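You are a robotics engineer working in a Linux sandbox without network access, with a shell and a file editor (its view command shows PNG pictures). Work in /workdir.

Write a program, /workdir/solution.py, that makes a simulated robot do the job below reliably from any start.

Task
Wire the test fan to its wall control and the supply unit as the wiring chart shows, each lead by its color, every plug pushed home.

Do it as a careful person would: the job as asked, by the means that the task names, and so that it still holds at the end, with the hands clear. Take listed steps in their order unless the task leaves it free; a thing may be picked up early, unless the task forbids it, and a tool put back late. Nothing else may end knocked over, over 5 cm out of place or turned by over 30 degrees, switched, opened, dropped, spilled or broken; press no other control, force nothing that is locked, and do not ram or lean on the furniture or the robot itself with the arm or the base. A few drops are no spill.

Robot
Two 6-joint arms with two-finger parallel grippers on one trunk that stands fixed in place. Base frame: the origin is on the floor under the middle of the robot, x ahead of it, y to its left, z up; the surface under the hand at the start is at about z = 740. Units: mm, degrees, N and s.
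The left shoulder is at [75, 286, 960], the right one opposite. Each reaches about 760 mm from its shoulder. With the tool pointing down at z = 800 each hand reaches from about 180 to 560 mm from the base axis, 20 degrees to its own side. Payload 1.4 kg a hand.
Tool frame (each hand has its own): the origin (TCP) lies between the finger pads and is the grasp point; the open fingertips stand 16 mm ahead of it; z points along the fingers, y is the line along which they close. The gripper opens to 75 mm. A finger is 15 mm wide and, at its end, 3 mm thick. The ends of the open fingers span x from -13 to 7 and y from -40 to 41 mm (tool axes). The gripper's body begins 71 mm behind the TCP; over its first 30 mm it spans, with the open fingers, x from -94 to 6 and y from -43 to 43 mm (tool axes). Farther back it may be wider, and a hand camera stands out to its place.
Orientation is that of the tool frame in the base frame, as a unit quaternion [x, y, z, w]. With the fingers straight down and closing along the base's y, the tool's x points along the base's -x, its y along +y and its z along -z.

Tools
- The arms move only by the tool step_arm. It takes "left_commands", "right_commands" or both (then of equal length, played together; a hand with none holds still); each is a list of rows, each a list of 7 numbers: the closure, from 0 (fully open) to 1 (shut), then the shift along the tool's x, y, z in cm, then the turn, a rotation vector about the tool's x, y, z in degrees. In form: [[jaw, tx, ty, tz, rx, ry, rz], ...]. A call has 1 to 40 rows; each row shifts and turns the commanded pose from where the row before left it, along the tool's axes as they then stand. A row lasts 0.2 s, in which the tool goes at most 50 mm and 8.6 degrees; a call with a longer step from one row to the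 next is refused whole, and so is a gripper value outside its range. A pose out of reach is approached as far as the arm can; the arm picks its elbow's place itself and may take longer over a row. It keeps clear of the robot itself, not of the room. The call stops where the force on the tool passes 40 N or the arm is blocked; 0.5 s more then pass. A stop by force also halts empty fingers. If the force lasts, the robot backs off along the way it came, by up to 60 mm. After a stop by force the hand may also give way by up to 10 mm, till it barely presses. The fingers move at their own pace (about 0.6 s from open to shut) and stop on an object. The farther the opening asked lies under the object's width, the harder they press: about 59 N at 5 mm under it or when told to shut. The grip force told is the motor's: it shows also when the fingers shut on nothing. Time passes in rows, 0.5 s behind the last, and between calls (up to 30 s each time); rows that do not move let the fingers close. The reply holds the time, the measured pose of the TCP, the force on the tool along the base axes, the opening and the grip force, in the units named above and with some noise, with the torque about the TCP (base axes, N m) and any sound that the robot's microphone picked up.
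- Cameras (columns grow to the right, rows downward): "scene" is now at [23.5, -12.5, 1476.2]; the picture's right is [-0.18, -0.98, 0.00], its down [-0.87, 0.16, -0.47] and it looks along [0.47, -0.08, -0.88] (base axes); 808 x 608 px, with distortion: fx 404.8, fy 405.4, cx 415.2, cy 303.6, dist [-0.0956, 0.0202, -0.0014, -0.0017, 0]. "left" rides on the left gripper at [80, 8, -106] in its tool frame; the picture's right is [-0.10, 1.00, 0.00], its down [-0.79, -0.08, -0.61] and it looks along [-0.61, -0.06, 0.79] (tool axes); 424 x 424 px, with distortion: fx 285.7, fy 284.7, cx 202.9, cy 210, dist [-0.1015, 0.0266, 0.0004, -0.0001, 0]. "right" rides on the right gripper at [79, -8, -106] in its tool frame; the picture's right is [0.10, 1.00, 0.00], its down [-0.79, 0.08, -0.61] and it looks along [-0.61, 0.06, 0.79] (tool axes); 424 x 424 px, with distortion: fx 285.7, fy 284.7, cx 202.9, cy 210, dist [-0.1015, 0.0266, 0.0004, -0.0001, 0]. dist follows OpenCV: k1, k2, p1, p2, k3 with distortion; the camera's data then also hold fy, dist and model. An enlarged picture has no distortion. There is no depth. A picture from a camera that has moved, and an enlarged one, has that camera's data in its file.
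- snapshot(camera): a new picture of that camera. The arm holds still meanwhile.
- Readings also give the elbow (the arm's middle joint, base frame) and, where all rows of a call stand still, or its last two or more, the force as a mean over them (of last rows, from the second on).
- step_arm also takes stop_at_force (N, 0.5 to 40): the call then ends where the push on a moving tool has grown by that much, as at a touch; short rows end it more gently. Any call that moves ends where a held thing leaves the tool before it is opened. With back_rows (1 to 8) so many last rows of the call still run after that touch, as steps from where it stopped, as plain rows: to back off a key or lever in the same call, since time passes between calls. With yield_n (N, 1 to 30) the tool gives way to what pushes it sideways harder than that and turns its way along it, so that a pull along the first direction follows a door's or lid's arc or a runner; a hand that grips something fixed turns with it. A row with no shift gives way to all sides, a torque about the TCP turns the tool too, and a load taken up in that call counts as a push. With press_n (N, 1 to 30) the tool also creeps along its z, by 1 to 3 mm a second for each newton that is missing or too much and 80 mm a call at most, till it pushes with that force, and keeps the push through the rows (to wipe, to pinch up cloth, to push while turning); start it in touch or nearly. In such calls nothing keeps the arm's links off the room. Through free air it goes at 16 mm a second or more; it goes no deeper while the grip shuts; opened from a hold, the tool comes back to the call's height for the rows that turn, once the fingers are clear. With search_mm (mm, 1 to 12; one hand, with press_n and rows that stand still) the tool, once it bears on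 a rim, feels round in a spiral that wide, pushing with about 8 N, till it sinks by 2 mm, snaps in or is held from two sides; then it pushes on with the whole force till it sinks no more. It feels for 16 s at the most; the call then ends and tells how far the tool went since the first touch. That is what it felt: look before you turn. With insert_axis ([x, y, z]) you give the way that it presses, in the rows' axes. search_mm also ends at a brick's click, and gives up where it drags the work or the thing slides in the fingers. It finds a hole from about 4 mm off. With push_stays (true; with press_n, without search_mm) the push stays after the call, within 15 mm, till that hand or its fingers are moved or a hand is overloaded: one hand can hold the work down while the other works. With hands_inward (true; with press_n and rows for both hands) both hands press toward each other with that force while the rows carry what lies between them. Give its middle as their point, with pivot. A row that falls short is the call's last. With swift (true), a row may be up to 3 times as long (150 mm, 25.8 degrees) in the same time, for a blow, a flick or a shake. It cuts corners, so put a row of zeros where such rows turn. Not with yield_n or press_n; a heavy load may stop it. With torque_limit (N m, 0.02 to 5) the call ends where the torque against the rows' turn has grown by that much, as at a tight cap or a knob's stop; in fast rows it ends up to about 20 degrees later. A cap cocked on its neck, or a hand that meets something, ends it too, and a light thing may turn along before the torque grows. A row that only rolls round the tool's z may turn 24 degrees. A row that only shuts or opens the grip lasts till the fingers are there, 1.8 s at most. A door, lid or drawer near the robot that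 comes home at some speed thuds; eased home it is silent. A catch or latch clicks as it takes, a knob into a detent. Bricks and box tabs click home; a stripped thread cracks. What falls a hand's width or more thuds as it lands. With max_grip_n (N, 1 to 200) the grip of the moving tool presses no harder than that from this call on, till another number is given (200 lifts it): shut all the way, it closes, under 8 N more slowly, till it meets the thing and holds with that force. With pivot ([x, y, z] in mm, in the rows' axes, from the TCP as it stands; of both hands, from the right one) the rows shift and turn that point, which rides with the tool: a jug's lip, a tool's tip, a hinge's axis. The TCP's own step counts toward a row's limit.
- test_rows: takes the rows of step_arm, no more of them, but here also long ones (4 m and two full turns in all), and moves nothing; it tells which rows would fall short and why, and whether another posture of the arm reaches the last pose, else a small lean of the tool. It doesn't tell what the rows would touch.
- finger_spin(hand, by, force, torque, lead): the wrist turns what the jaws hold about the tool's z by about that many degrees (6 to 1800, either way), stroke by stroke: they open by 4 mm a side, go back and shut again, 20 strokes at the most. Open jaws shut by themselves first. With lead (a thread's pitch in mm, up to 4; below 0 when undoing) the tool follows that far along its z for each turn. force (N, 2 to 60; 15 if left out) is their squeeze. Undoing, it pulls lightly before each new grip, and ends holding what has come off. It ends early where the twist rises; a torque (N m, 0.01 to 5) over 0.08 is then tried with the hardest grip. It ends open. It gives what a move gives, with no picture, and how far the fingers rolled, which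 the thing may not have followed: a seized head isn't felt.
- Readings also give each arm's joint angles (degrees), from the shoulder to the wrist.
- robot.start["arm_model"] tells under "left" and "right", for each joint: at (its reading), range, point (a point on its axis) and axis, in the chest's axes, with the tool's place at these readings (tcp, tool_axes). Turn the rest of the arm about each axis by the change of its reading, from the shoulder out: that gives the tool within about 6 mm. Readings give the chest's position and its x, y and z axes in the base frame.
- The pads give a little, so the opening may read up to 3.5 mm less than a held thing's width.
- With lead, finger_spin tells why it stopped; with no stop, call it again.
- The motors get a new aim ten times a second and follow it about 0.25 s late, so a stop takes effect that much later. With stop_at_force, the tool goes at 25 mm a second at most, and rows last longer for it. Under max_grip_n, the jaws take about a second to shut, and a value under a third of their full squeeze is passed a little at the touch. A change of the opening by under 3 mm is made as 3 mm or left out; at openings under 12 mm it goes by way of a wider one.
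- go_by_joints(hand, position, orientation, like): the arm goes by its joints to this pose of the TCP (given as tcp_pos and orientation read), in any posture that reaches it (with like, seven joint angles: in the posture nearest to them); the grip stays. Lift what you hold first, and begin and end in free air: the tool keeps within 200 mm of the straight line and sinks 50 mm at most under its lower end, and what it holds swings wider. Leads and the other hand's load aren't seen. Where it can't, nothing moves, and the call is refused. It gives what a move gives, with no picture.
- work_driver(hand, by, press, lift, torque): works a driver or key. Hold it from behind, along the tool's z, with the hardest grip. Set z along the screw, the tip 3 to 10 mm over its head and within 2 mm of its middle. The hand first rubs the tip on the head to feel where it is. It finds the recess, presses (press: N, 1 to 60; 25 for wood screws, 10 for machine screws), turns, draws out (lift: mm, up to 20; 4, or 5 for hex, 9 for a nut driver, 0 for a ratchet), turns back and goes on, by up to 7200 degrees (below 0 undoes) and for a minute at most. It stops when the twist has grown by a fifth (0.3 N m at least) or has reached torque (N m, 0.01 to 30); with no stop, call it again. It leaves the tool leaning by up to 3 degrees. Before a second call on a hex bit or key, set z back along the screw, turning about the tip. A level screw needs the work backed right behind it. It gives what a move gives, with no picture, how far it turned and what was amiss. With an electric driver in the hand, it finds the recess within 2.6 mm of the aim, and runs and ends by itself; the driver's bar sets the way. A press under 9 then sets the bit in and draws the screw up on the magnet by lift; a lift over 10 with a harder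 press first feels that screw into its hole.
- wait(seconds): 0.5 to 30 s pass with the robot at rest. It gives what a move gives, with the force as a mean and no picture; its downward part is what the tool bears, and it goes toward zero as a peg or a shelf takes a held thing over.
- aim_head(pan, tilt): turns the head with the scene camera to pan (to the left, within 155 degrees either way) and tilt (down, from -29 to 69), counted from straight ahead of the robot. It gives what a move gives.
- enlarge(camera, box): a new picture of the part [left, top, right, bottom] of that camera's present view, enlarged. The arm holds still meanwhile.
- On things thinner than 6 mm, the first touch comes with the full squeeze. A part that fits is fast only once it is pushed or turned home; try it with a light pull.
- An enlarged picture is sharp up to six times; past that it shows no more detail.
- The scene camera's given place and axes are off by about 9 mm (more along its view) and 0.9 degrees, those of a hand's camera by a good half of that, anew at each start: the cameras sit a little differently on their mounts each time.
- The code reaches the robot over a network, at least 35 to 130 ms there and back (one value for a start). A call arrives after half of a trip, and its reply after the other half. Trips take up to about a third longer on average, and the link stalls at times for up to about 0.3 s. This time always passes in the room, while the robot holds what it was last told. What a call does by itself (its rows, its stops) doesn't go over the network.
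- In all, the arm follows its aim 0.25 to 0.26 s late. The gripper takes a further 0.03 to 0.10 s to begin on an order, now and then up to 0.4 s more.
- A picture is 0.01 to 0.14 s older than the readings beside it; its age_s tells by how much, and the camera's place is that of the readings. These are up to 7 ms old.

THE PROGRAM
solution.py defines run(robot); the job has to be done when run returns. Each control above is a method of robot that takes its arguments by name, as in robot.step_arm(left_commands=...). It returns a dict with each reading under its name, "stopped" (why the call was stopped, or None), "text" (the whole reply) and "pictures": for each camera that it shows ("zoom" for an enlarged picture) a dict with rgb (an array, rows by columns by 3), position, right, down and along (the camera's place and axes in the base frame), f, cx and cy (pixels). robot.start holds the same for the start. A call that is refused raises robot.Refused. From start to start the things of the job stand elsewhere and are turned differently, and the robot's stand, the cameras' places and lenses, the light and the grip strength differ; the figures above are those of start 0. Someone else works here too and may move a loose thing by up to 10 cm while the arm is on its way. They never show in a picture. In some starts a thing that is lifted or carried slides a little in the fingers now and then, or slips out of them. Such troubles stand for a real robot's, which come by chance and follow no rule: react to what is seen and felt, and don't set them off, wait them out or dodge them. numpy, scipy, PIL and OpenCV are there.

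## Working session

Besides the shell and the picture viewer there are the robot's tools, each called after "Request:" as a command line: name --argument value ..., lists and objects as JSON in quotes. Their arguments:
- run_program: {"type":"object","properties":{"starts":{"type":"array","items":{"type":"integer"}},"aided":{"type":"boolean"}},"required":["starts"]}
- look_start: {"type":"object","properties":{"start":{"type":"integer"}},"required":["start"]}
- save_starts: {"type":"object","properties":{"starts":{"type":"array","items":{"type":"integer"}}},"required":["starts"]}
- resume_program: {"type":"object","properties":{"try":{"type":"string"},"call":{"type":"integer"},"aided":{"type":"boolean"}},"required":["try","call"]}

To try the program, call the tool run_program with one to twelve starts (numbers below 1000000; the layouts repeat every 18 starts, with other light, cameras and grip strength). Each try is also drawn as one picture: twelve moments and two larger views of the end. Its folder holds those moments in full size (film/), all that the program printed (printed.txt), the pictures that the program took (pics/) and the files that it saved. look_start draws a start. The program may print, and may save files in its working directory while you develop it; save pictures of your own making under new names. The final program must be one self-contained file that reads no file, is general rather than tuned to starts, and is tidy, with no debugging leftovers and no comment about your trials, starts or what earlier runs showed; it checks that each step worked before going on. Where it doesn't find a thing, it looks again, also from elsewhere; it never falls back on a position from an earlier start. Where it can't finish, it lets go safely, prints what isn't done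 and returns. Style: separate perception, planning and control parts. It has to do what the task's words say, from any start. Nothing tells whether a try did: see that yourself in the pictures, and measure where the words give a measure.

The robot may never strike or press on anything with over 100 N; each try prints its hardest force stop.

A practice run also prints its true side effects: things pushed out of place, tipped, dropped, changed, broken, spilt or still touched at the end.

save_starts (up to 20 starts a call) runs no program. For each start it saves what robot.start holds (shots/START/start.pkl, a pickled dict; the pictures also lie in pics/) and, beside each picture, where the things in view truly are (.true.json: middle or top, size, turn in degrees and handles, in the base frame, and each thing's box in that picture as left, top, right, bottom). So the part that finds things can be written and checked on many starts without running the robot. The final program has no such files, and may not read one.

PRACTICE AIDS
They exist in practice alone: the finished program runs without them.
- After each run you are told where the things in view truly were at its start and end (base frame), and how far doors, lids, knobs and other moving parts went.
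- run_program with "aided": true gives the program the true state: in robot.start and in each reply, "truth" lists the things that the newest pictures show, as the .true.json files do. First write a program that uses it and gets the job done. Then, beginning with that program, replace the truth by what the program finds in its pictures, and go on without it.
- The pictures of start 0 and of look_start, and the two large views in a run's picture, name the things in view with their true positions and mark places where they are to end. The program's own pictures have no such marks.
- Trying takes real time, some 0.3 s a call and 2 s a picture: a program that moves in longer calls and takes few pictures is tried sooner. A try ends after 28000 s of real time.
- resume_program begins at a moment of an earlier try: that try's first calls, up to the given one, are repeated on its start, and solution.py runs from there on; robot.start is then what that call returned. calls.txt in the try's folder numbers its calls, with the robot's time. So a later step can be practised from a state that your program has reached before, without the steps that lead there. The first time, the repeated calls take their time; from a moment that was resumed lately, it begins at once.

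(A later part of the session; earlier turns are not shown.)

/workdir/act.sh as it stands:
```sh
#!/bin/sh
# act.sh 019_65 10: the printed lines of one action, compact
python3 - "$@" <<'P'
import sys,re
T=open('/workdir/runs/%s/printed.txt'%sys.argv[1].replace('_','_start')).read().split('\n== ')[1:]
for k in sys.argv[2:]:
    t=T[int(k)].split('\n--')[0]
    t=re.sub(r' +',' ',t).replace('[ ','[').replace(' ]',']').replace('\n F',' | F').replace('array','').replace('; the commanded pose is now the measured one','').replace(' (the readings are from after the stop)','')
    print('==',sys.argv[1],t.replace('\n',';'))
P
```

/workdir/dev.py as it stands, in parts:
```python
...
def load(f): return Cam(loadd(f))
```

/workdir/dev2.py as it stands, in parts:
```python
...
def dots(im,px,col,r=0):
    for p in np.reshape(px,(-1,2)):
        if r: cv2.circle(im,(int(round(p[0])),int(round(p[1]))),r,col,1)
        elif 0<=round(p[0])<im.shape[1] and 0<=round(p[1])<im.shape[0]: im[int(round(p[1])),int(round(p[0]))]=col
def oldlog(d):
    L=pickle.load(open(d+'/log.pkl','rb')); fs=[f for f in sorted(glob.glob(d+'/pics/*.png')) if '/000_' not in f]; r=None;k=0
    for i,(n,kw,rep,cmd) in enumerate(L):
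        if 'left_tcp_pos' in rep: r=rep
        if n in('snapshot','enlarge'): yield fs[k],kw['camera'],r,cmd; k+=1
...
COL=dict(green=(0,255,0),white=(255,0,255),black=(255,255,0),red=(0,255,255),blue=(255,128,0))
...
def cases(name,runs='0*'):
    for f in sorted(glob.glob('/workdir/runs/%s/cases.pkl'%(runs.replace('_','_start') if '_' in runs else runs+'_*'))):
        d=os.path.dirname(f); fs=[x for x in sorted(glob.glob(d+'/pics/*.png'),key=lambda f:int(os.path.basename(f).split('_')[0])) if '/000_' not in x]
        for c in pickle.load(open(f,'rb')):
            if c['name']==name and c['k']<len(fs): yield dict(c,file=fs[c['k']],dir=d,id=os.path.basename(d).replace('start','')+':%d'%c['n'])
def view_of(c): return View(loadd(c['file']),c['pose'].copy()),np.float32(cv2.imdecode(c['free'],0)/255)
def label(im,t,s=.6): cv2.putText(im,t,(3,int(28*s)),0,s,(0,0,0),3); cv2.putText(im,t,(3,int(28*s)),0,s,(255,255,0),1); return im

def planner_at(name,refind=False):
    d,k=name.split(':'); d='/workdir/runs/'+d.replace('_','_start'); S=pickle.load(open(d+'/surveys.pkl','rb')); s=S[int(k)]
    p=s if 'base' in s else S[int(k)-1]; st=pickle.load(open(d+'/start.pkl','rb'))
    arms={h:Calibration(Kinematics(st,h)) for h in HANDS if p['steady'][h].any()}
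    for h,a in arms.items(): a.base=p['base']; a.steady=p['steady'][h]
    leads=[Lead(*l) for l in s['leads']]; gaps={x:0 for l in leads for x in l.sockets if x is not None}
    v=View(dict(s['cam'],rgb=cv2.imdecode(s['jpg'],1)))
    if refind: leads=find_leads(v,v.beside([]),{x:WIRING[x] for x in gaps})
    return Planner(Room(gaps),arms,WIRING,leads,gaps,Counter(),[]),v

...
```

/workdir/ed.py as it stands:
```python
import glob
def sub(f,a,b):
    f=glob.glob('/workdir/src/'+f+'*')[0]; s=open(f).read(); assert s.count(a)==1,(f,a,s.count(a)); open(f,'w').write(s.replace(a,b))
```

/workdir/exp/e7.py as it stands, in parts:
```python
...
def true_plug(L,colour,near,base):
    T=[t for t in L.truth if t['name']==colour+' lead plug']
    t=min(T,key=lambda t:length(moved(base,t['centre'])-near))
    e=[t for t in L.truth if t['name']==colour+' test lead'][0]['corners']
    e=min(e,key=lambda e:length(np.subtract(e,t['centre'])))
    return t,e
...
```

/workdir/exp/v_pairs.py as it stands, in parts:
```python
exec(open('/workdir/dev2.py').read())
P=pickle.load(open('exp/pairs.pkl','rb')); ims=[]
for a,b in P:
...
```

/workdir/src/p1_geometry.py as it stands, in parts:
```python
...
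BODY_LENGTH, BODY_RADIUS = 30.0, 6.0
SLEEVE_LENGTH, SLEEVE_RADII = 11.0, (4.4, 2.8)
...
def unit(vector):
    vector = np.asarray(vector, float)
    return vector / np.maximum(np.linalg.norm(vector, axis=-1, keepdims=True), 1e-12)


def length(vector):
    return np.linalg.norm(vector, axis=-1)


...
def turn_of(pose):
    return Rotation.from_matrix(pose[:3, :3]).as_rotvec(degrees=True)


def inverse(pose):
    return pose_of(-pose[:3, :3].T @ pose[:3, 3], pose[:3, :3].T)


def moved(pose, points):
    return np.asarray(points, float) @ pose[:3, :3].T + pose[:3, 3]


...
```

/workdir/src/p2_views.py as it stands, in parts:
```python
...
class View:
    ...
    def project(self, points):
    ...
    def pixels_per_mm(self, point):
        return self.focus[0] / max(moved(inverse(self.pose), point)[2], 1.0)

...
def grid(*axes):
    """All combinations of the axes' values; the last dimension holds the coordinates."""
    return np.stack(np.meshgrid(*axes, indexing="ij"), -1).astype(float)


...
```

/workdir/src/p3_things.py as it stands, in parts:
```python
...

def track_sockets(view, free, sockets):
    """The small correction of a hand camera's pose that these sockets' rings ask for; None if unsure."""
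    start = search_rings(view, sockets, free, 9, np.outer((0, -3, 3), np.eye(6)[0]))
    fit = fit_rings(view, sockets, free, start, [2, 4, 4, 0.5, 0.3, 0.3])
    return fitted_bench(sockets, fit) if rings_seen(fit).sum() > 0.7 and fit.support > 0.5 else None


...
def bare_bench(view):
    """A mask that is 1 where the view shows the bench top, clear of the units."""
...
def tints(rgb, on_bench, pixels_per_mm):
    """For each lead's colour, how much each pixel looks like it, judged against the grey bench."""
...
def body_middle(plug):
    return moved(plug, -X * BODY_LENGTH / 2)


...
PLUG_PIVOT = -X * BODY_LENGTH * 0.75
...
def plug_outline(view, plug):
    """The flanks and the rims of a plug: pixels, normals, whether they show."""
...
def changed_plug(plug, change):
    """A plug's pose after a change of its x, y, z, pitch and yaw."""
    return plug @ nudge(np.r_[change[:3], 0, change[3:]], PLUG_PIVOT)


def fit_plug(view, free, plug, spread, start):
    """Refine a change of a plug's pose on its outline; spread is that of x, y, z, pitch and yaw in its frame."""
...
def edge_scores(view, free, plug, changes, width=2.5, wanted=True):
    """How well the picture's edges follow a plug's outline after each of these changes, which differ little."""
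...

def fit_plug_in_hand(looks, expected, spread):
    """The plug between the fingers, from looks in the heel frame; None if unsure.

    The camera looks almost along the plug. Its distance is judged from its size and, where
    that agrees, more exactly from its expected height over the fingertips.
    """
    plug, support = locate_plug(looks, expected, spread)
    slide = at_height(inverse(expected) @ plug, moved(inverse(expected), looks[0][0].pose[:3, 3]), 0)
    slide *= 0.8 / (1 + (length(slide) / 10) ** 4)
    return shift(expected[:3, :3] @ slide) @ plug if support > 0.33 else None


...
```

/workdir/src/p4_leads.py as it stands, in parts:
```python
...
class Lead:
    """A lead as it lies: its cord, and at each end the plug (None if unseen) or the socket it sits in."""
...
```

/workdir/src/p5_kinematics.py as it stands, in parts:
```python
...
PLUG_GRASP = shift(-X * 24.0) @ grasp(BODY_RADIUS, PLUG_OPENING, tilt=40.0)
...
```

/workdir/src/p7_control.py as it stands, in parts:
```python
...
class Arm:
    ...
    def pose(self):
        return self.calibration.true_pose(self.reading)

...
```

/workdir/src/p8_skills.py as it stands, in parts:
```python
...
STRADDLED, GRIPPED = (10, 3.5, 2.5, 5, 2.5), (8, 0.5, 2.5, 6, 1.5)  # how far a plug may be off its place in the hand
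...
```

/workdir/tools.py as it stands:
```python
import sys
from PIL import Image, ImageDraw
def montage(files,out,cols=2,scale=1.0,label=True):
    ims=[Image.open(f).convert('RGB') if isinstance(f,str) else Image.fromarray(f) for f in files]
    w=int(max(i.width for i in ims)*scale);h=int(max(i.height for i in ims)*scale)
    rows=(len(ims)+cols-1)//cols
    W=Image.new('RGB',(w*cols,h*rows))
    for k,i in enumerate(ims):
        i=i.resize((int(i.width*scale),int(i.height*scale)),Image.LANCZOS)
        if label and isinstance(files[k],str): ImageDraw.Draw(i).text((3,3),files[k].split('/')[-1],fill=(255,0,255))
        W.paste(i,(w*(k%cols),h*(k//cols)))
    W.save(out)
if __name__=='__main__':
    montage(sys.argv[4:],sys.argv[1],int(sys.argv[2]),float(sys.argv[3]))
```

View /workdir/pics/m.png

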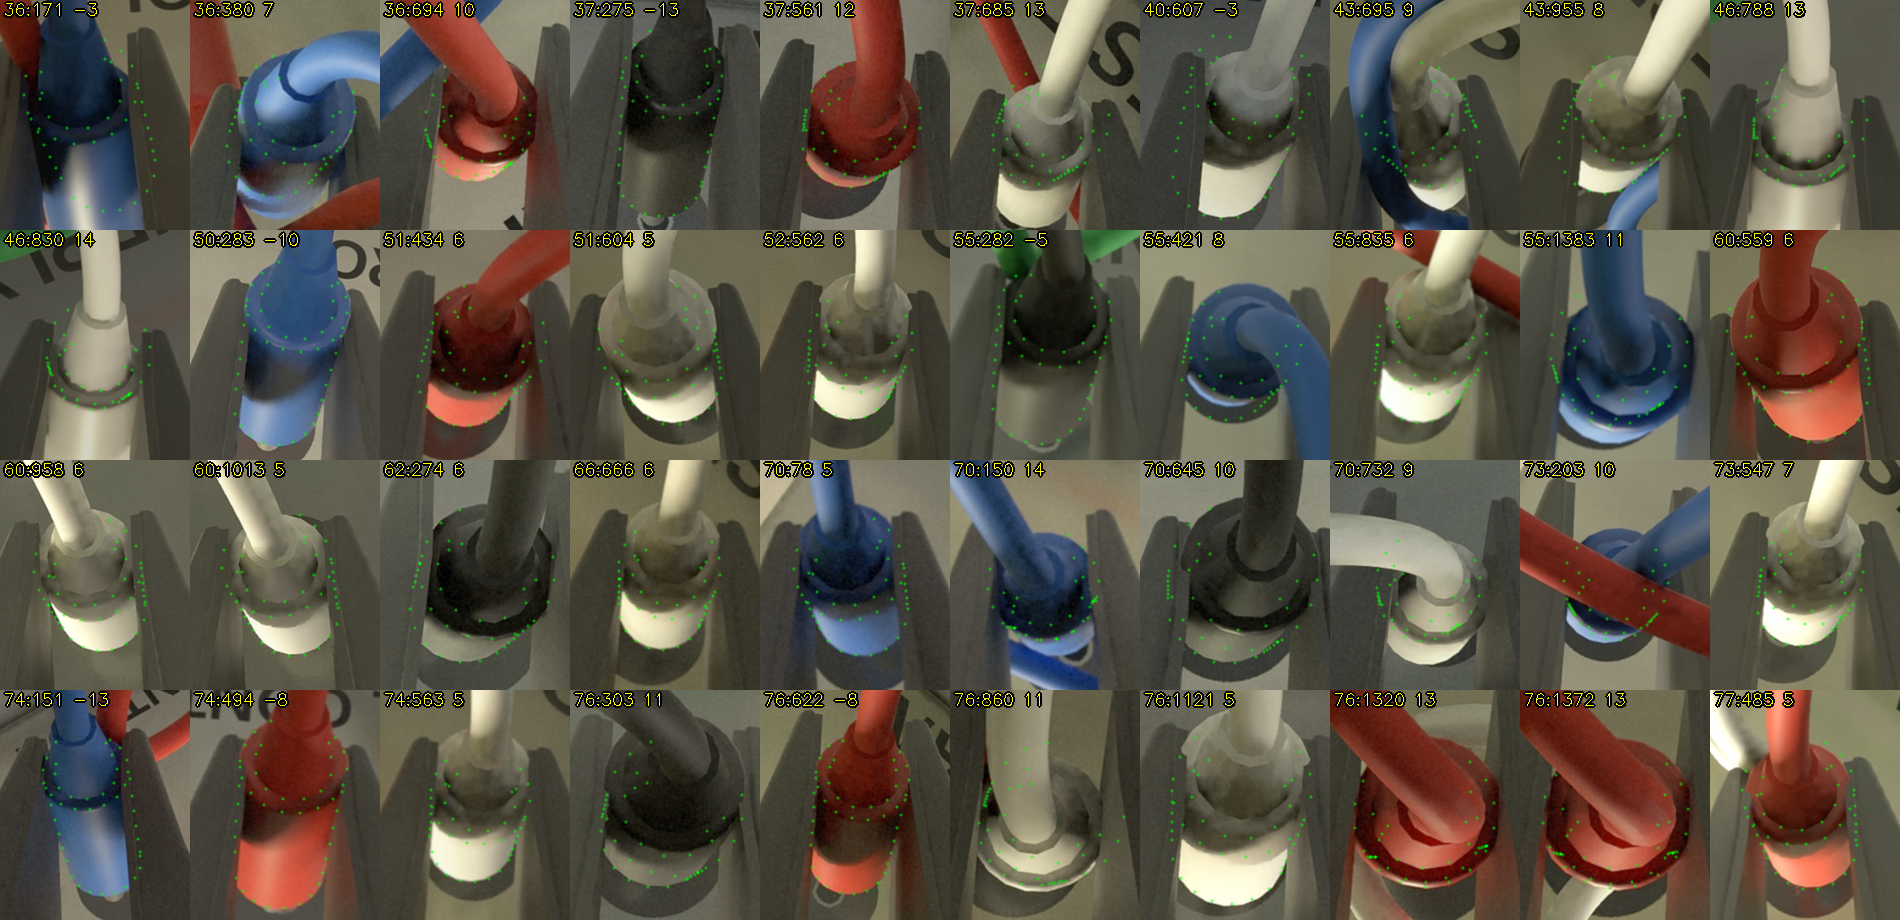

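```bash
cd /workdir && sed -n 190,196p src/p3*; grep -n "def fit_outline" -A42 src/p2*; cat > exp/t_pitch.py <<'E'
# builds exp/pairs.pkl: the joint in-hand looks with the hand's pose and the plug's true tilt
exec(open('/workdir/dev2.py').read())
out=[]
for d in sorted(glob.glob('runs/01[79]_*')):
    run=d[5:].replace('start',''); C=list(cases('fit_plug_in_hand',run)); T={c['n']:c for c in cases('track_sockets',run)}; L=pickle.load(open(d+'/log.pkl','rb')); base=pickle.load(open(d+'/surveys.pkl','rb'))[0]['base']
    for a,b in zip(C,C[1:]):
        t=T.get(b['n']+1)
        if b['args'][1][0]==8 and a['args'][1][0]==8 and b['n']-a['n'] in (2,3) and b['result'] is not None and t and t['result'] is not None:
            heel=t['result']@t['pose']@inverse(b['pose']); p=heel@b['result']
            Q=[x for x in L[b['n']][2]['truth'] if x['name']==b['action'][1]['colour']+' lead plug']
            if not Q: continue
            q=min(Q,key=lambda x:length(moved(base,x['centre'])-p[:3,3]))
            out.append((a,b,heel,q['tilt']-90))
pickle.dump(out,open('exp/pairs.pkl','wb')); print(len(out))
E=np.array([(np.degrees(np.arcsin((h@b['result'])[2,0])),t) for a,b,h,t in out]); print(np.corrcoef(E.T)); print(E[:30].round(1).tolist())
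E
python3 exp/t_pitch.py
```

```text
PLUG_FLANKS = np.array([(x, BODY_RADIUS) for x in np.linspace(1.5 - BODY_LENGTH, -1.5, 12)]
                       + [(-BODY_LENGTH - SLEEVE_LENGTH * s, np.interp(s, (0, 1), SLEEVE_RADII))
                          for s in (0.35, 0.6, 0.85)]
                       + [(x, PIN_RADIUS) for x in (3, 6, 9, 11.5)])
PLUG_PIVOT = -X * BODY_LENGTH * 0.75
108:def fit_outline(image, outline, values, prior, spread, reaches, faint):
109-    """Move a model's outline onto the image's edges by robust least squares.
110-
111-    outline(values) gives the pixels, their outward normals and which of them to use. An image
112-    of one channel must rise outward at the edges; in a colour image any change counts.
113-    """
114-    values, spread = np.array(values, float), np.asarray(spread, float)
115-    for reach in reaches:
116-        pixels, normals, used = outline(values)
117-        steps = np.arange(-reach - 1, reach + 1.01, 0.25)
118-        profile = sampled(image, pixels[:, None] + steps[:, None] * normals[:, None])
119-        slope, steps = (profile[:, 8:] - profile[:, :-8]) / 2, steps[4:-4]
120-        slope = length(slope) / np.sqrt(3) if slope.ndim == 3 else slope
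121-        is_peak = np.zeros(slope.shape, bool)
122-        is_peak[:, 1:-1] = (slope[:, 1:-1] >= slope[:, :-2]) & (slope[:, 1:-1] > slope[:, 2:])
123-        merit = np.sqrt(np.maximum(slope, 0)) * is_peak * np.exp(-0.5 * (steps / reach) ** 2)
124-        best = merit.argmax(1)
125-        strength = (slope * is_peak)[np.arange(len(best)), best]
126-        trust = used * np.clip(strength / faint - 0.5, 0, 1)
127-        slopes = np.column_stack([np.sum((outline(values + step)[0] - pixels) * normals, 1) / 0.01
128-                                  for step in np.eye(len(values)) * 0.01])
129-        change, tolerance = np.zeros(len(values)), 0.25 * reach
130-        for _ in range(5):
131-            miss = steps[best] - slopes @ change
132-            weight = trust / (tolerance ** 2 + miss ** 2) ** 2 * tolerance ** 2
133-            information = slopes.T @ (slopes * weight[:, None]) + np.diag(spread ** -2.0)
134-            change = np.linalg.solve(information, slopes.T @ (weight * steps[best]) + (prior - values) / spread ** 2)
135-        values += change
136-    found = (trust > 0.5) & (np.abs(miss) < 2 * tolerance)
137-    return Fit(values, np.sqrt(np.diag(np.linalg.inv(information))), used, found)
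138-
139-
140-def image_normals(view, points, tangents, outward):
141-    """The pixels of points on a curve, and the curve's normals there in the picture."""
142-    pixels = view.project(points)
143-    along = unit(view.project(points + 0.05 * tangents) - pixels)
144-    normals = along[:, ::-1] * (1, -1)
145-    side = np.sum((view.project(points + 0.05 * outward) - pixels) * normals, 1)
146-    return pixels, normals * np.where(side < 0, -1, 1)[:, None]
147-
148-
149-# ---------------------------------------- sockets -------------------------------------
150-
243
[[1.   0.04]
 [0.04 1.  ]]
[[0.5, 2.0], [0.0, 2.0], [-0.6, 25.0], [-0.1, 1.0], [1.8, 6.0], [0.1, 2.0], [-0.1, 2.0], [1.4, 3.0], [0.2, 2.0], [-0.2, 2.0], [2.7, 5.0], [0.4, 2.0], [0.4, 2.0], [-0.1, 1.0], [0.0, 2.0], [1.1, 1.0], [-1.3, 0.0], [-0.3, 0.0], [3.1, 4.0], [-8.8, 0.0], [0.2, 3.0], [-0.5, 1.0], [0.0, 1.0], [0.7, 2.0], [-0.3, 1.0], [-0.0, 1.0], [0.3, 1.0], [-0.1, 1.0], [-0.0, 1.0], [0.1, 1.0]]
```

```bash
cd /workdir; cat > exp/t_pairs.py <<'E'
# in-hand fit against the true tilt; python3 exp/t_pairs.py [patch.py]
exec(open('/workdir/dev2.py').read())
for f in sys.argv[1:]: exec(open(f).read())
P=pickle.load(open('exp/pairs.pkl','rb')); E=[]; ims=[]; bad=[]; t0=time.time()
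for a,b,h,t in P:
    looks=[view_of(a),view_of(b)]; p=fit_plug_in_hand(looks,inverse(PLUG_GRASP),GRIPPED)
    e=99 if p is None else t-1.5-np.degrees(np.arcsin((h@p)[2,0])); E.append(e)
    if abs(e)>2.2:
        v=looks[1][0]; im=np.uint8(np.clip(255*(v.rgb/255.)**.7,0,255)); bad.append('%s%s:%.0f'%(b['action'][1]['colour'][:3],b['id'][4:],e))
        if p is not None: px,_,sh=plug_outline(v,p); dots(im,px[sh][::2],(0,255,0) if b['action'][1]['colour']!='green' else (255,0,255),1)
        c=np.int32(v.project(body_middle(b['result']))); ims.append(label(cv2.getRectSubPix(im,(190,280),(float(c[0]),float(c[1]-5))),b['id'][4:]+' e%.0f p%.0f'%(e,0 if p is None else turn_of(PLUG_GRASP@p)[1]),.55))
E=np.array(E); print('%.2fs'%((time.time()-t0)/len(P)),'median',np.median(E).round(2),'mad',np.median(abs(E-np.median(E))).round(2),[(abs(E)>x).sum() for x in(1.5,2.2,3,5)],' '.join(bad))
montage(ims,'pics/m.png',10,1)
E
python3 exp/t_pairs.py
```

```text
0.24s median -0.16 mad 0.47 [np.int64(31), np.int64(24), np.int64(15), np.int64(6)] blu36:171:24 blu36:380:3 whi37:685:7 whi40:607:-4 whi43:695:7 whi46:710:15 whi46:788:27 whi46:830:29 whi52:562:4 blu55:421:-4 whi55:835:4 whi58:1083:2 blu62:84:3 gre62:747:3 whi63:824:2 whi66:666:4 blu70:78:3 blu70:150:3 whi73:547:4 whi74:563:3 bla76:303:3 whi76:860:-2 whi76:1121:4 blu77:182:2
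```

View /workdir/pics/m.png

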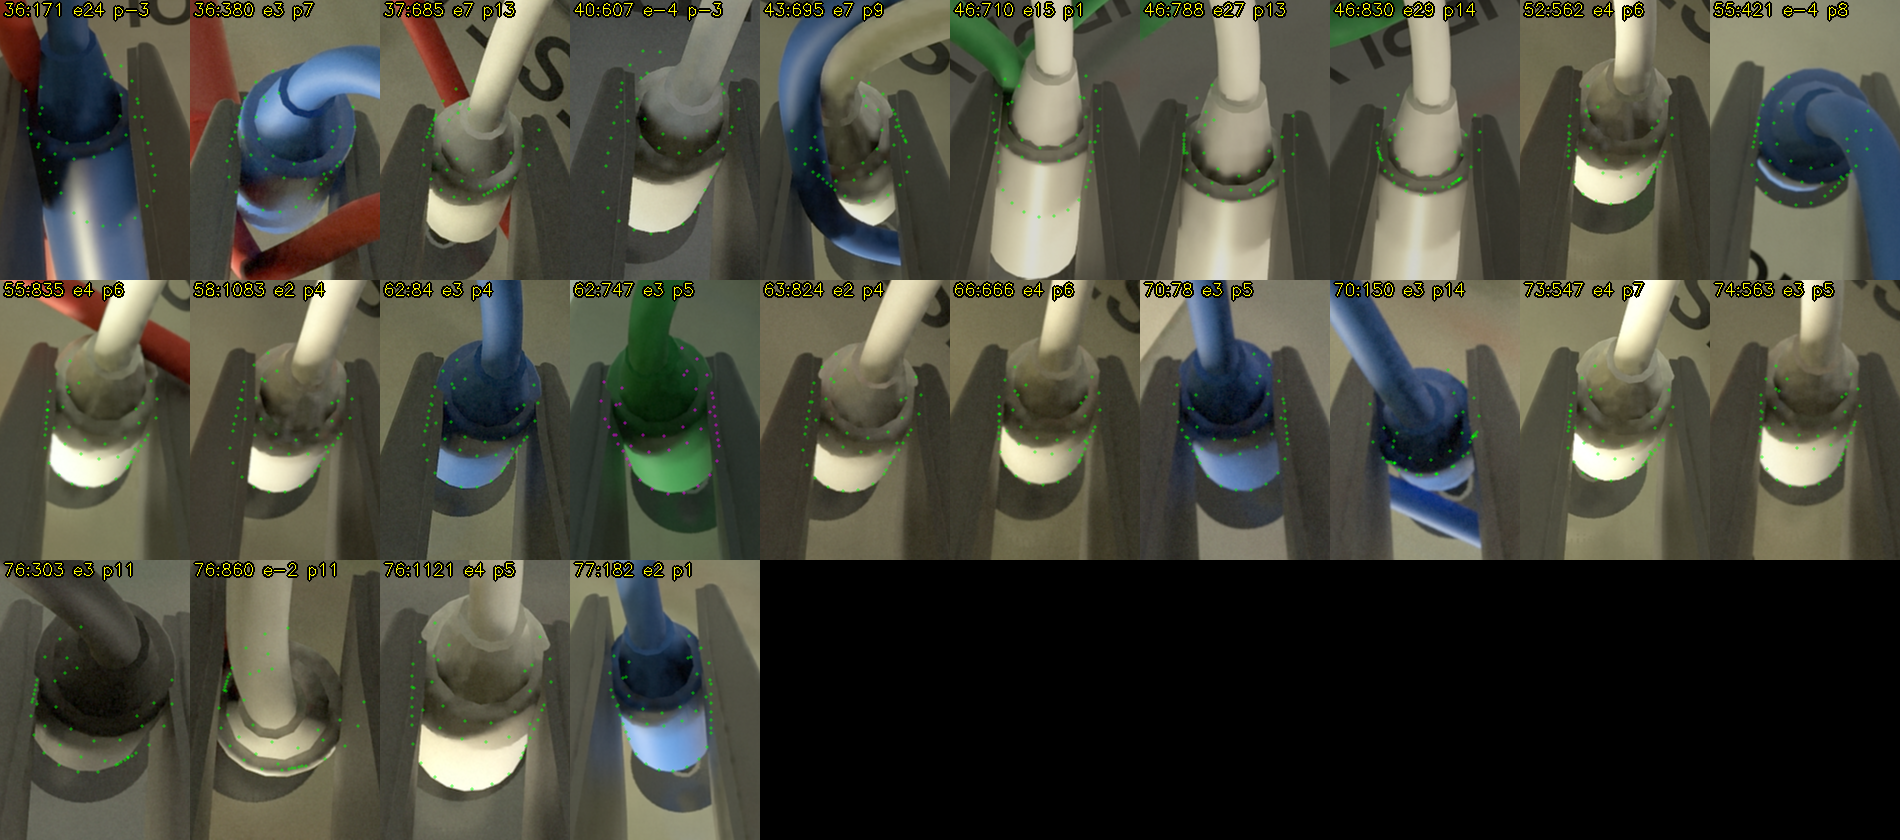

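```bash
cd /workdir && sed -i 's/\[(abs(E)>x).sum() for/[int((abs(E)>x).sum()) for/; s/^montage(ims/len(sys.argv)>1 or montage(ims/' exp/t_pairs.py; cat > /tmp/pa.py <<'E'
PLUG_RIMS = np.array([(x, radius, np.radians(angle)) for x, radius, step
                      in ((0, BODY_RADIUS, 10), (-BODY_LENGTH, BODY_RADIUS, 10), (-BODY_LENGTH, SLEEVE_RADII[0], 15),(-40,SLEEVE_RADII[1],15))
                      for angle in np.arange(step / 2 - 180, 180, step)])
E
cat > /tmp/pc.py <<'E'
LEV=eval(os.environ.get('LEV','(((8, 0.7, 0.7, 2, 3), 4), ((2.5, 0.3, 0.3, 0.7, 1), 2.5))')); K=float(os.environ.get('K',0))
def locate_plug(looks, expected, spread):
    sight = unit(PLUG_PIVOT - moved(inverse(expected), looks[0][0].pose[:3, 3]))
    ways = np.eye(5)
    ways[0, :3], ways[2, :3] = sight, unit(np.cross(sight, Y))
    spans, change = 2 * length(ways * spread), np.zeros(5)
    for steps, width in LEV:
        changes = change + grid(*(np.arange(-(span // step), span // step + 1) * step
                                  for span, step in zip(spans, steps))).reshape(-1, 5) @ ways
        scores = sum(edge_scores(*look, expected, changes, width)-K*np.minimum(abs(changes[:,3]-1)/3,1)**2 for look in looks) - 0.5 * length(changes / spread) ** 2
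        spans, change = np.minimum(spans, steps), changes[scores.argmax()]
    fits = [fit_plug(*look, expected, spread, change) for look in looks]
    if not os.environ.get('NOFIT'): change = np.average([fit.values for fit in fits], 0, [fit.support ** 2 + 1e-6 for fit in fits])
    return changed_plug(expected, change), fits[-1].support
E
export OMP_NUM_THREADS=1 OPENBLAS_NUM_THREADS=1
(echo A $(python3 exp/t_pairs.py /tmp/pa.py); echo K3 $(K=3 python3 exp/t_pairs.py /tmp/pc.py); echo AK3 $(K=3 python3 exp/t_pairs.py /tmp/pa.py /tmp/pc.py) ) > /tmp/o1 & (echo NOFIT $(NOFIT=1 python3 exp/t_pairs.py /tmp/pc.py); echo A-NOFIT $(NOFIT=1 python3 exp/t_pairs.py /tmp/pa.py /tmp/pc.py); echo Afine $(LEV='(((6,0.5,0.5,1.3,2),2.5),((2,.25,.25,.45,1),2))' python3 exp/t_pairs.py /tmp/pa.py /tmp/pc.py)) > /tmp/o2; wait; cat /tmp/o1 /tmp/o2
```

```text
A 0.26s median -0.39 mad 0.51 [35, 19, 14, 7] blu36:171:40 whi39:682:-5 red40:385:-3 whi43:589:4 whi43:695:6 bla46:145:-2 whi46:710:14 whi46:788:27 whi46:830:29 whi55:835:4 blu70:78:4 blu70:150:2 whi70:816:3 blu73:203:99 whi74:563:3 bla76:303:3 whi76:860:-3 red76:1320:-3 red76:1372:-3
K3 0.21s median -0.24 mad 0.44 [20, 13, 11, 7] blu36:171:26 blu37:457:-4 whi46:710:15 whi46:788:27 whi46:830:17 blu55:421:-4 whi55:835:4 blu70:150:-6 bla70:645:-6 blu73:203:-8 bla76:303:3 whi76:860:-2 blu77:182:2
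AK3 0.26s median -0.41 mad 0.47 [30, 14, 9, 7] blu36:171:29 red40:385:-3 whi43:589:4 whi46:710:14 whi46:788:27 whi46:830:29 bla62:274:-3 blu70:150:2 bla70:645:-6 blu73:203:-8 bla76:303:-7 whi76:860:-3 red76:1320:-3 red76:1372:-3
NOFIT 0.23s median -0.19 mad 0.59 [41, 25, 14, 6] blu36:171:24 blu36:380:2 whi37:685:6 whi40:607:-5 whi43:695:7 whi46:710:15 whi46:788:27 whi46:830:28 whi52:562:4 blu55:421:-4 whi55:835:2 blu62:84:3 bla62:274:-2 gre62:747:4 whi63:824:2 whi65:591:2 whi66:666:4 blu70:78:3 blu70:150:2 whi73:547:4 blu74:86:-2 whi74:563:3 bla76:303:3 whi76:1121:5 blu77:182:2
A-NOFIT 0.25s median -0.75 mad 0.57 [61, 21, 15, 6] blu36:171:40 whi37:727:-3 whi39:682:-5 whi40:607:2 whi43:589:4 whi43:695:7 bla46:145:-3 whi46:710:15 whi46:788:27 whi46:830:28 blu50:283:-3 whi55:835:3 blu62:84:-2 blu70:78:3 whi70:816:4 blu73:203:99 whi74:563:4 bla76:303:3 whi76:860:-2 red76:1320:-3 red76:1372:-3
Afine 0.81s median -0.39 mad 0.46 [27, 14, 9, 6] blu36:171:25 bla40:144:-2 blu43:194:-2 red46:496:-3 whi46:710:16 whi46:788:27 whi46:830:30 whi51:604:5 whi55:775:5 blu70:150:2 bla76:201:-3 bla76:303:3 red76:1320:-3 red76:1372:-4
```

```bash
cd /workdir && export OMP_NUM_THREADS=1 OPENBLAS_NUM_THREADS=1; F='(((6,0.5,0.5,1.3,2),2.5),((2,.25,.25,.45,1),2))'; G='(((6,0.5,0.5,1.3,2),3),((2,.25,.25,.45,1),2.5))'
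(echo K2 $(K=1.8 python3 exp/t_pairs.py /tmp/pc.py); echo AK2fine $(K=1.8 LEV=$F python3 exp/t_pairs.py /tmp/pa.py /tmp/pc.py);  echo AK3fine $(K=3 LEV=$G python3 exp/t_pairs.py /tmp/pa.py /tmp/pc.py) ) > /tmp/o1 & (echo AK2 $(K=1.8 python3 exp/t_pairs.py /tmp/pa.py /tmp/pc.py); echo K2fine $(K=1.8 LEV=$F python3 exp/t_pairs.py /tmp/pc.py); echo K2fineG $(K=2.4 LEV=$G python3 exp/t_pairs.py /tmp/pc.py)) > /tmp/o2; wait; cat /tmp/o1 /tmp/o2
```

```text
K2 0.22s median -0.19 mad 0.42 [17, 12, 8, 4] blu36:171:26 blu37:457:-4 whi46:710:15 whi46:788:27 whi46:830:29 blu55:421:-4 whi55:835:4 whi63:824:2 blu70:150:3 bla76:303:3 whi76:860:-2 blu77:182:2
AK2fine 0.88s median -0.36 mad 0.43 [20, 10, 8, 6] blu36:171:25 blu43:194:-2 whi46:710:16 whi46:788:27 whi46:830:30 whi51:604:5 blu70:150:2 bla76:303:-7 red76:1320:-3 red76:1372:-4
AK3fine 0.82s median -0.4 mad 0.43 [26, 11, 9, 6] blu36:171:30 whi46:710:16 whi46:788:26 whi46:830:29 whi51:604:5 whi62:526:-2 blu70:150:2 blu73:203:99 bla76:303:-7 red76:1320:-3 red76:1372:-4
AK2 0.26s median -0.42 mad 0.47 [30, 13, 9, 7] blu36:171:40 whi39:682:-5 red40:385:-3 whi43:589:4 whi46:710:14 whi46:788:27 whi46:830:29 blu70:150:2 blu73:203:-8 bla76:303:-7 whi76:860:-3 red76:1320:-3 red76:1372:-3
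K2fine 0.64s median -0.23 mad 0.45 [14, 11, 8, 5] blu36:171:28 blu37:457:-5 whi46:710:16 whi46:788:16 whi46:830:30 whi51:604:5 blu70:150:3 bla76:303:3 whi76:860:-3 red76:1320:-3 red76:1372:-3
K2fineG 0.71s median -0.24 mad 0.45 [14, 9, 7, 5] blu36:171:28 whi46:710:16 whi46:788:26 whi46:830:17 whi51:604:5 blu70:150:3 bla76:303:3 red76:1320:-3 red76:1372:-2
```

```bash
cd /workdir && python3 - <<'E'
from ed import sub
sub('p3','''        scores = sum(edge_scores(*look, expected, changes, width) for look in looks) - 0.5 * length(changes / spread) ** 2
''','''        pitched = 1.8 * np.minimum(abs(changes[:, 3] - 1) / 3, 1) ** 2  # most plugs lie level
        scores = sum(edge_scores(*look, expected, changes, width) - pitched for look in looks) - 0.5 * length(changes / spread) ** 2
''')
E
grep -n "def sight_leads" -A28 src/p4*; grep -n "def tints" -B22 -A32 src/p[234]*  | cut -d- -f3-; ./act.sh 019_62 8 10; ./act.sh 019_67 8; ./act.sh 019_70 13
```

```text
148:def sight_leads(view, free, leads, colour, spot, reach):
149-    """By what way the leads around a spot lie off their mapped places, as a hand camera sees them.
150-
151-    None if the lead of this colour isn't there.
152-    """
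153-    shades = tints(view.rgb, (free * bare_bench(view)) > 0.5, view.pixels_per_mm(spot))
154-    span = np.linspace(-reach, reach, 41)
155-    ways, covers = grid(span, span, [0]).reshape(-1, 3), {}
156-    for lead in leads:
157-        weights = np.exp(-0.5 * (length(lead.marks - spot) / (reach + 5)) ** 2)
158-        pixels = view.project(lead.marks + ways[:, None])
159-        shows = view.contains(pixels) * sampled(free, pixels)
160-        shade = blurred(shades[lead.colour], 1.2 * view.pixels_per_mm(spot))
161-        covers[lead.colour] = (shows * (sampled(shade, pixels) - 0.3)) @ weights * CORD_STEP / (2.5 * (reach + 5))
162-    best = np.argmax(covers[colour] + sum(covers.values()) - 0.2 * (length(ways) / reach) ** 2)
163-    return ways[best] if covers[colour][best] > 0.05 else None
164-
165-


def ramp(values, low, high):
    return np.clip((values - low) / (high - low), 0, 1).astype(np.float32)


def bare_bench(view):
    """A mask that is 1 where the view shows the bench top, clear of the units."""
    columns, rows = (np.arange(2, size, 4) for size in view.size)
    ground, eye = view.at_height(grid(columns, rows), 0), view.pose[:3, 3]
    x, y, _ = ground.T
    bare = (x > BENCH_FRONT + 4) & (x < UNIT_DEPTH) & (y > BENCH_RIGHT + 4) & (y < BENCH_LEFT - 4)
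    for centre, half in FIXTURES:
        low, high = ((centre + side * (half + 1.5) - eye) / (ground - eye + 1e-9) for side in (-1, 1))
        bare &= np.maximum(np.minimum(low, high).max(1), 0) > np.maximum(low, high).min(1)
    return cv2.resize(np.float32(bare).reshape(len(columns), -1).T, tuple(view.size))


def disc(diameter):
    return cv2.getStructuringElement(cv2.MORPH_ELLIPSE, (int(diameter) // 2 * 2 + 1,) * 2)


src/p3_things.py:138:def tints(rgb, on_bench, pixels_per_mm):
    """For each lead's colour, how much each pixel looks like it, judged against the grey bench."""
    smooth = blurred(rgb.astype(np.float32), max(0.6, 0.35 * pixels_per_mm))
    grey, chroma = np.log(smooth.mean(2) + 12), np.log(smooth + 12)
    ground = cv2.resize(grey, None, fx=0.8 / pixels_per_mm, fy=0.8 / pixels_per_mm, interpolation=cv2.INTER_AREA)
    ground = cv2.morphologyEx(cv2.morphologyEx(ground, cv2.MORPH_CLOSE, disc(21)), cv2.MORPH_OPEN, disc(21))
    light = grey - cv2.resize(ground, grey.shape[::-1])
    chroma -= chroma.mean(2, keepdims=True)
    chroma -= np.median(chroma[on_bench | ~on_bench.any()], 0)
    strength = length(chroma) + 1e-6
    result = {colour: ramp(strength, 0.17, 0.38) * ramp(chroma @ hue / strength, 0.7, 0.88)
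              for colour, hue in HUES.items()}
    plain = ramp(strength, 0.34, 0.2)
    result["white"] = plain * ramp(light, 0.03, 0.2)
    shadows = cv2.dilate(ramp(np.max(list(result.values()), 0), 0.6, 1), disc(7 * pixels_per_mm))
    dark = plain * ramp(light + 0.35 * shadows, -0.3, -0.7)
    result["black"] = cv2.morphologyEx(dark, cv2.MORPH_CLOSE, disc(4.5 * pixels_per_mm))  # across its gloss
    return result


def plug_scores(view, tint, middles, yaws):
    """How well level plugs with these body middles and headings cover the tinted pixels."""
    axes, sight = level_way(yaws), unit(middles - view.pose[:3, 3])
    across = np.cross(axes, sight)
    overhang = np.abs(np.sum(axes * sight, 1)) / length(across) * BODY_RADIUS

    def mean(alongs, acrosses, beyond=0.0):
        along, aside = grid(alongs, acrosses).reshape(-1, 2).T
        points = (middles[:, None] + (along + beyond * overhang[:, None])[..., None] * axes[:, None]
                  + aside[:, None] * unit(across)[:, None])
        return sampled(tint, view.project(points)).mean(1)

    half = BODY_LENGTH / 2
== 019_62 481 t484 Relay left white at [-106. 23.] op 24 lean [0. 0.] by [-75. -80.] yaw -0; 484 sight_leads [-3. -1.5 0.]; 486 sight_leads None;With the white lead: the white lead isn't where it was seen.; gaps - - -2.0 -2.0 -2.0 -2.0 -1.5 - -2.0 -
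== 019_62 570 t566 PlugIn right white ->1 roll 20 from [-104. 45.] 89; 573 sight (([7.2, 37.6, 0.]), ([0., 0., 1.]));With the white lead: the right arm didn't get there: out of reach.; gaps - - -2.0 -2.0 -2.0 -2.0 -1.5 -2.0 -2.0 -
== 019_67 521 t493 Relay left white at [-108. -294.] op 17 lean [-15. 0.] by [-100. 120.] yaw -0; 524 sight_leads [-6. 7.5 0.]; 526 sight_leads None;With the white lead: the white lead isn't where it was seen.; gaps - -2.0 -2.0 -2.0 -2.0 -1.5 -1.5 - -2.0 -
== 019_70 698 t682 Relay right white at [-99. -589.] op 24 lean [0. 0.] by [55. -1.] yaw 25; 701 sight_leads [-1.5 0. 0.]; 703 sight_leads None;With the white lead: the white lead isn't where it was seen.; gaps - - -2.0 -2.0 -2.0 -2.0 -1.5 - -2.0 -
```

```bash
cd /workdir && cat > /tmp/a.py <<'E'
exec(open('/workdir/dev2.py').read())
ims=[]; n=Counter(); big=[]
for run in('017','019'):
  C=list(cases('sight_leads',run))
  for i,c in enumerate(C):
    n[c['args'][1],c['args'][3],c['result'] is None]+=1
    if c['result'] is not None and length(c['result'])>(14 if c['args'][3]>20 else 6): big.append((c['id'],c['args'][1],c['args'][3],c['result'][:2].tolist()))
    if c['result'] is None and run=='019' and '77' not in c['id'][:6]:
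      for c in C[i-1:i+1]:
        v,f=view_of(c); T=tints(v.rgb,(f*bare_bench(v))>.5,v.pixels_per_mm(c['args'][2]))[c['args'][1]]; im=v.rgb.copy()
        for l in c['args'][0]: dots(im,v.project(Lead(*l).marks),COL[l[0]],1)
        ims+=[label(im,c['id']),np.uint8(np.dstack([T]*3)*255)]
for c in cases('sight_plug','019_62'):
    if c['n']==573:
        v,f=view_of(c); T=tints(v.rgb,(f*bare_bench(v))>.5,v.pixels_per_mm(c['args'][1][:3,3]))['white']; im=v.rgb.copy()
        for p,k in((c['args'][1],(255,0,0)),(c['result'],(0,255,0))): dots(im,plug_outline(v,p)[0],k,1)
        ims+=[label(im,c['id']),np.uint8(np.dstack([T]*3)*255)]
print(sorted(n.items())); print(big); montage(ims,'pics/m.png',6,.72)
E
python3 /tmp/a.py
```

```text
[(('black', 10, False), 25), (('black', 30, False), 25), (('blue', 10, False), 34), (('blue', 30, False), 34), (('green', 10, False), 32), (('green', 30, False), 32), (('red', 10, False), 55), (('red', 30, False), 55), (('white', 10, False), 16), (('white', 10, True), 10), (('white', 30, False), 26)]
[('017_43:767', 'white', 30, [-10.5, 15.0]), ('017_55:496', 'blue', 10, [-7.5, 2.5]), ('017_55:520', 'blue', 10, [4.0, -5.5]), ('017_55:555', 'blue', 10, [1.0, -6.5]), ('017_55:731', 'blue', 30, [10.5, -10.5]), ('017_55:1232', 'blue', 30, [10.5, -12.0]), ('017_58:1134', 'green', 30, [-18.0, 24.0]), ('019_62:588', 'white', 10, [0.5, 6.5]), ('019_73:36', 'black', 10, [8.0, -10.0]), ('019_74:625', 'white', 10, [2.0, -7.5]), ('019_77:543', 'white', 30, [22.5, -30.0]), ('019_77:753', 'green', 10, [0.0, 7.0])]
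```

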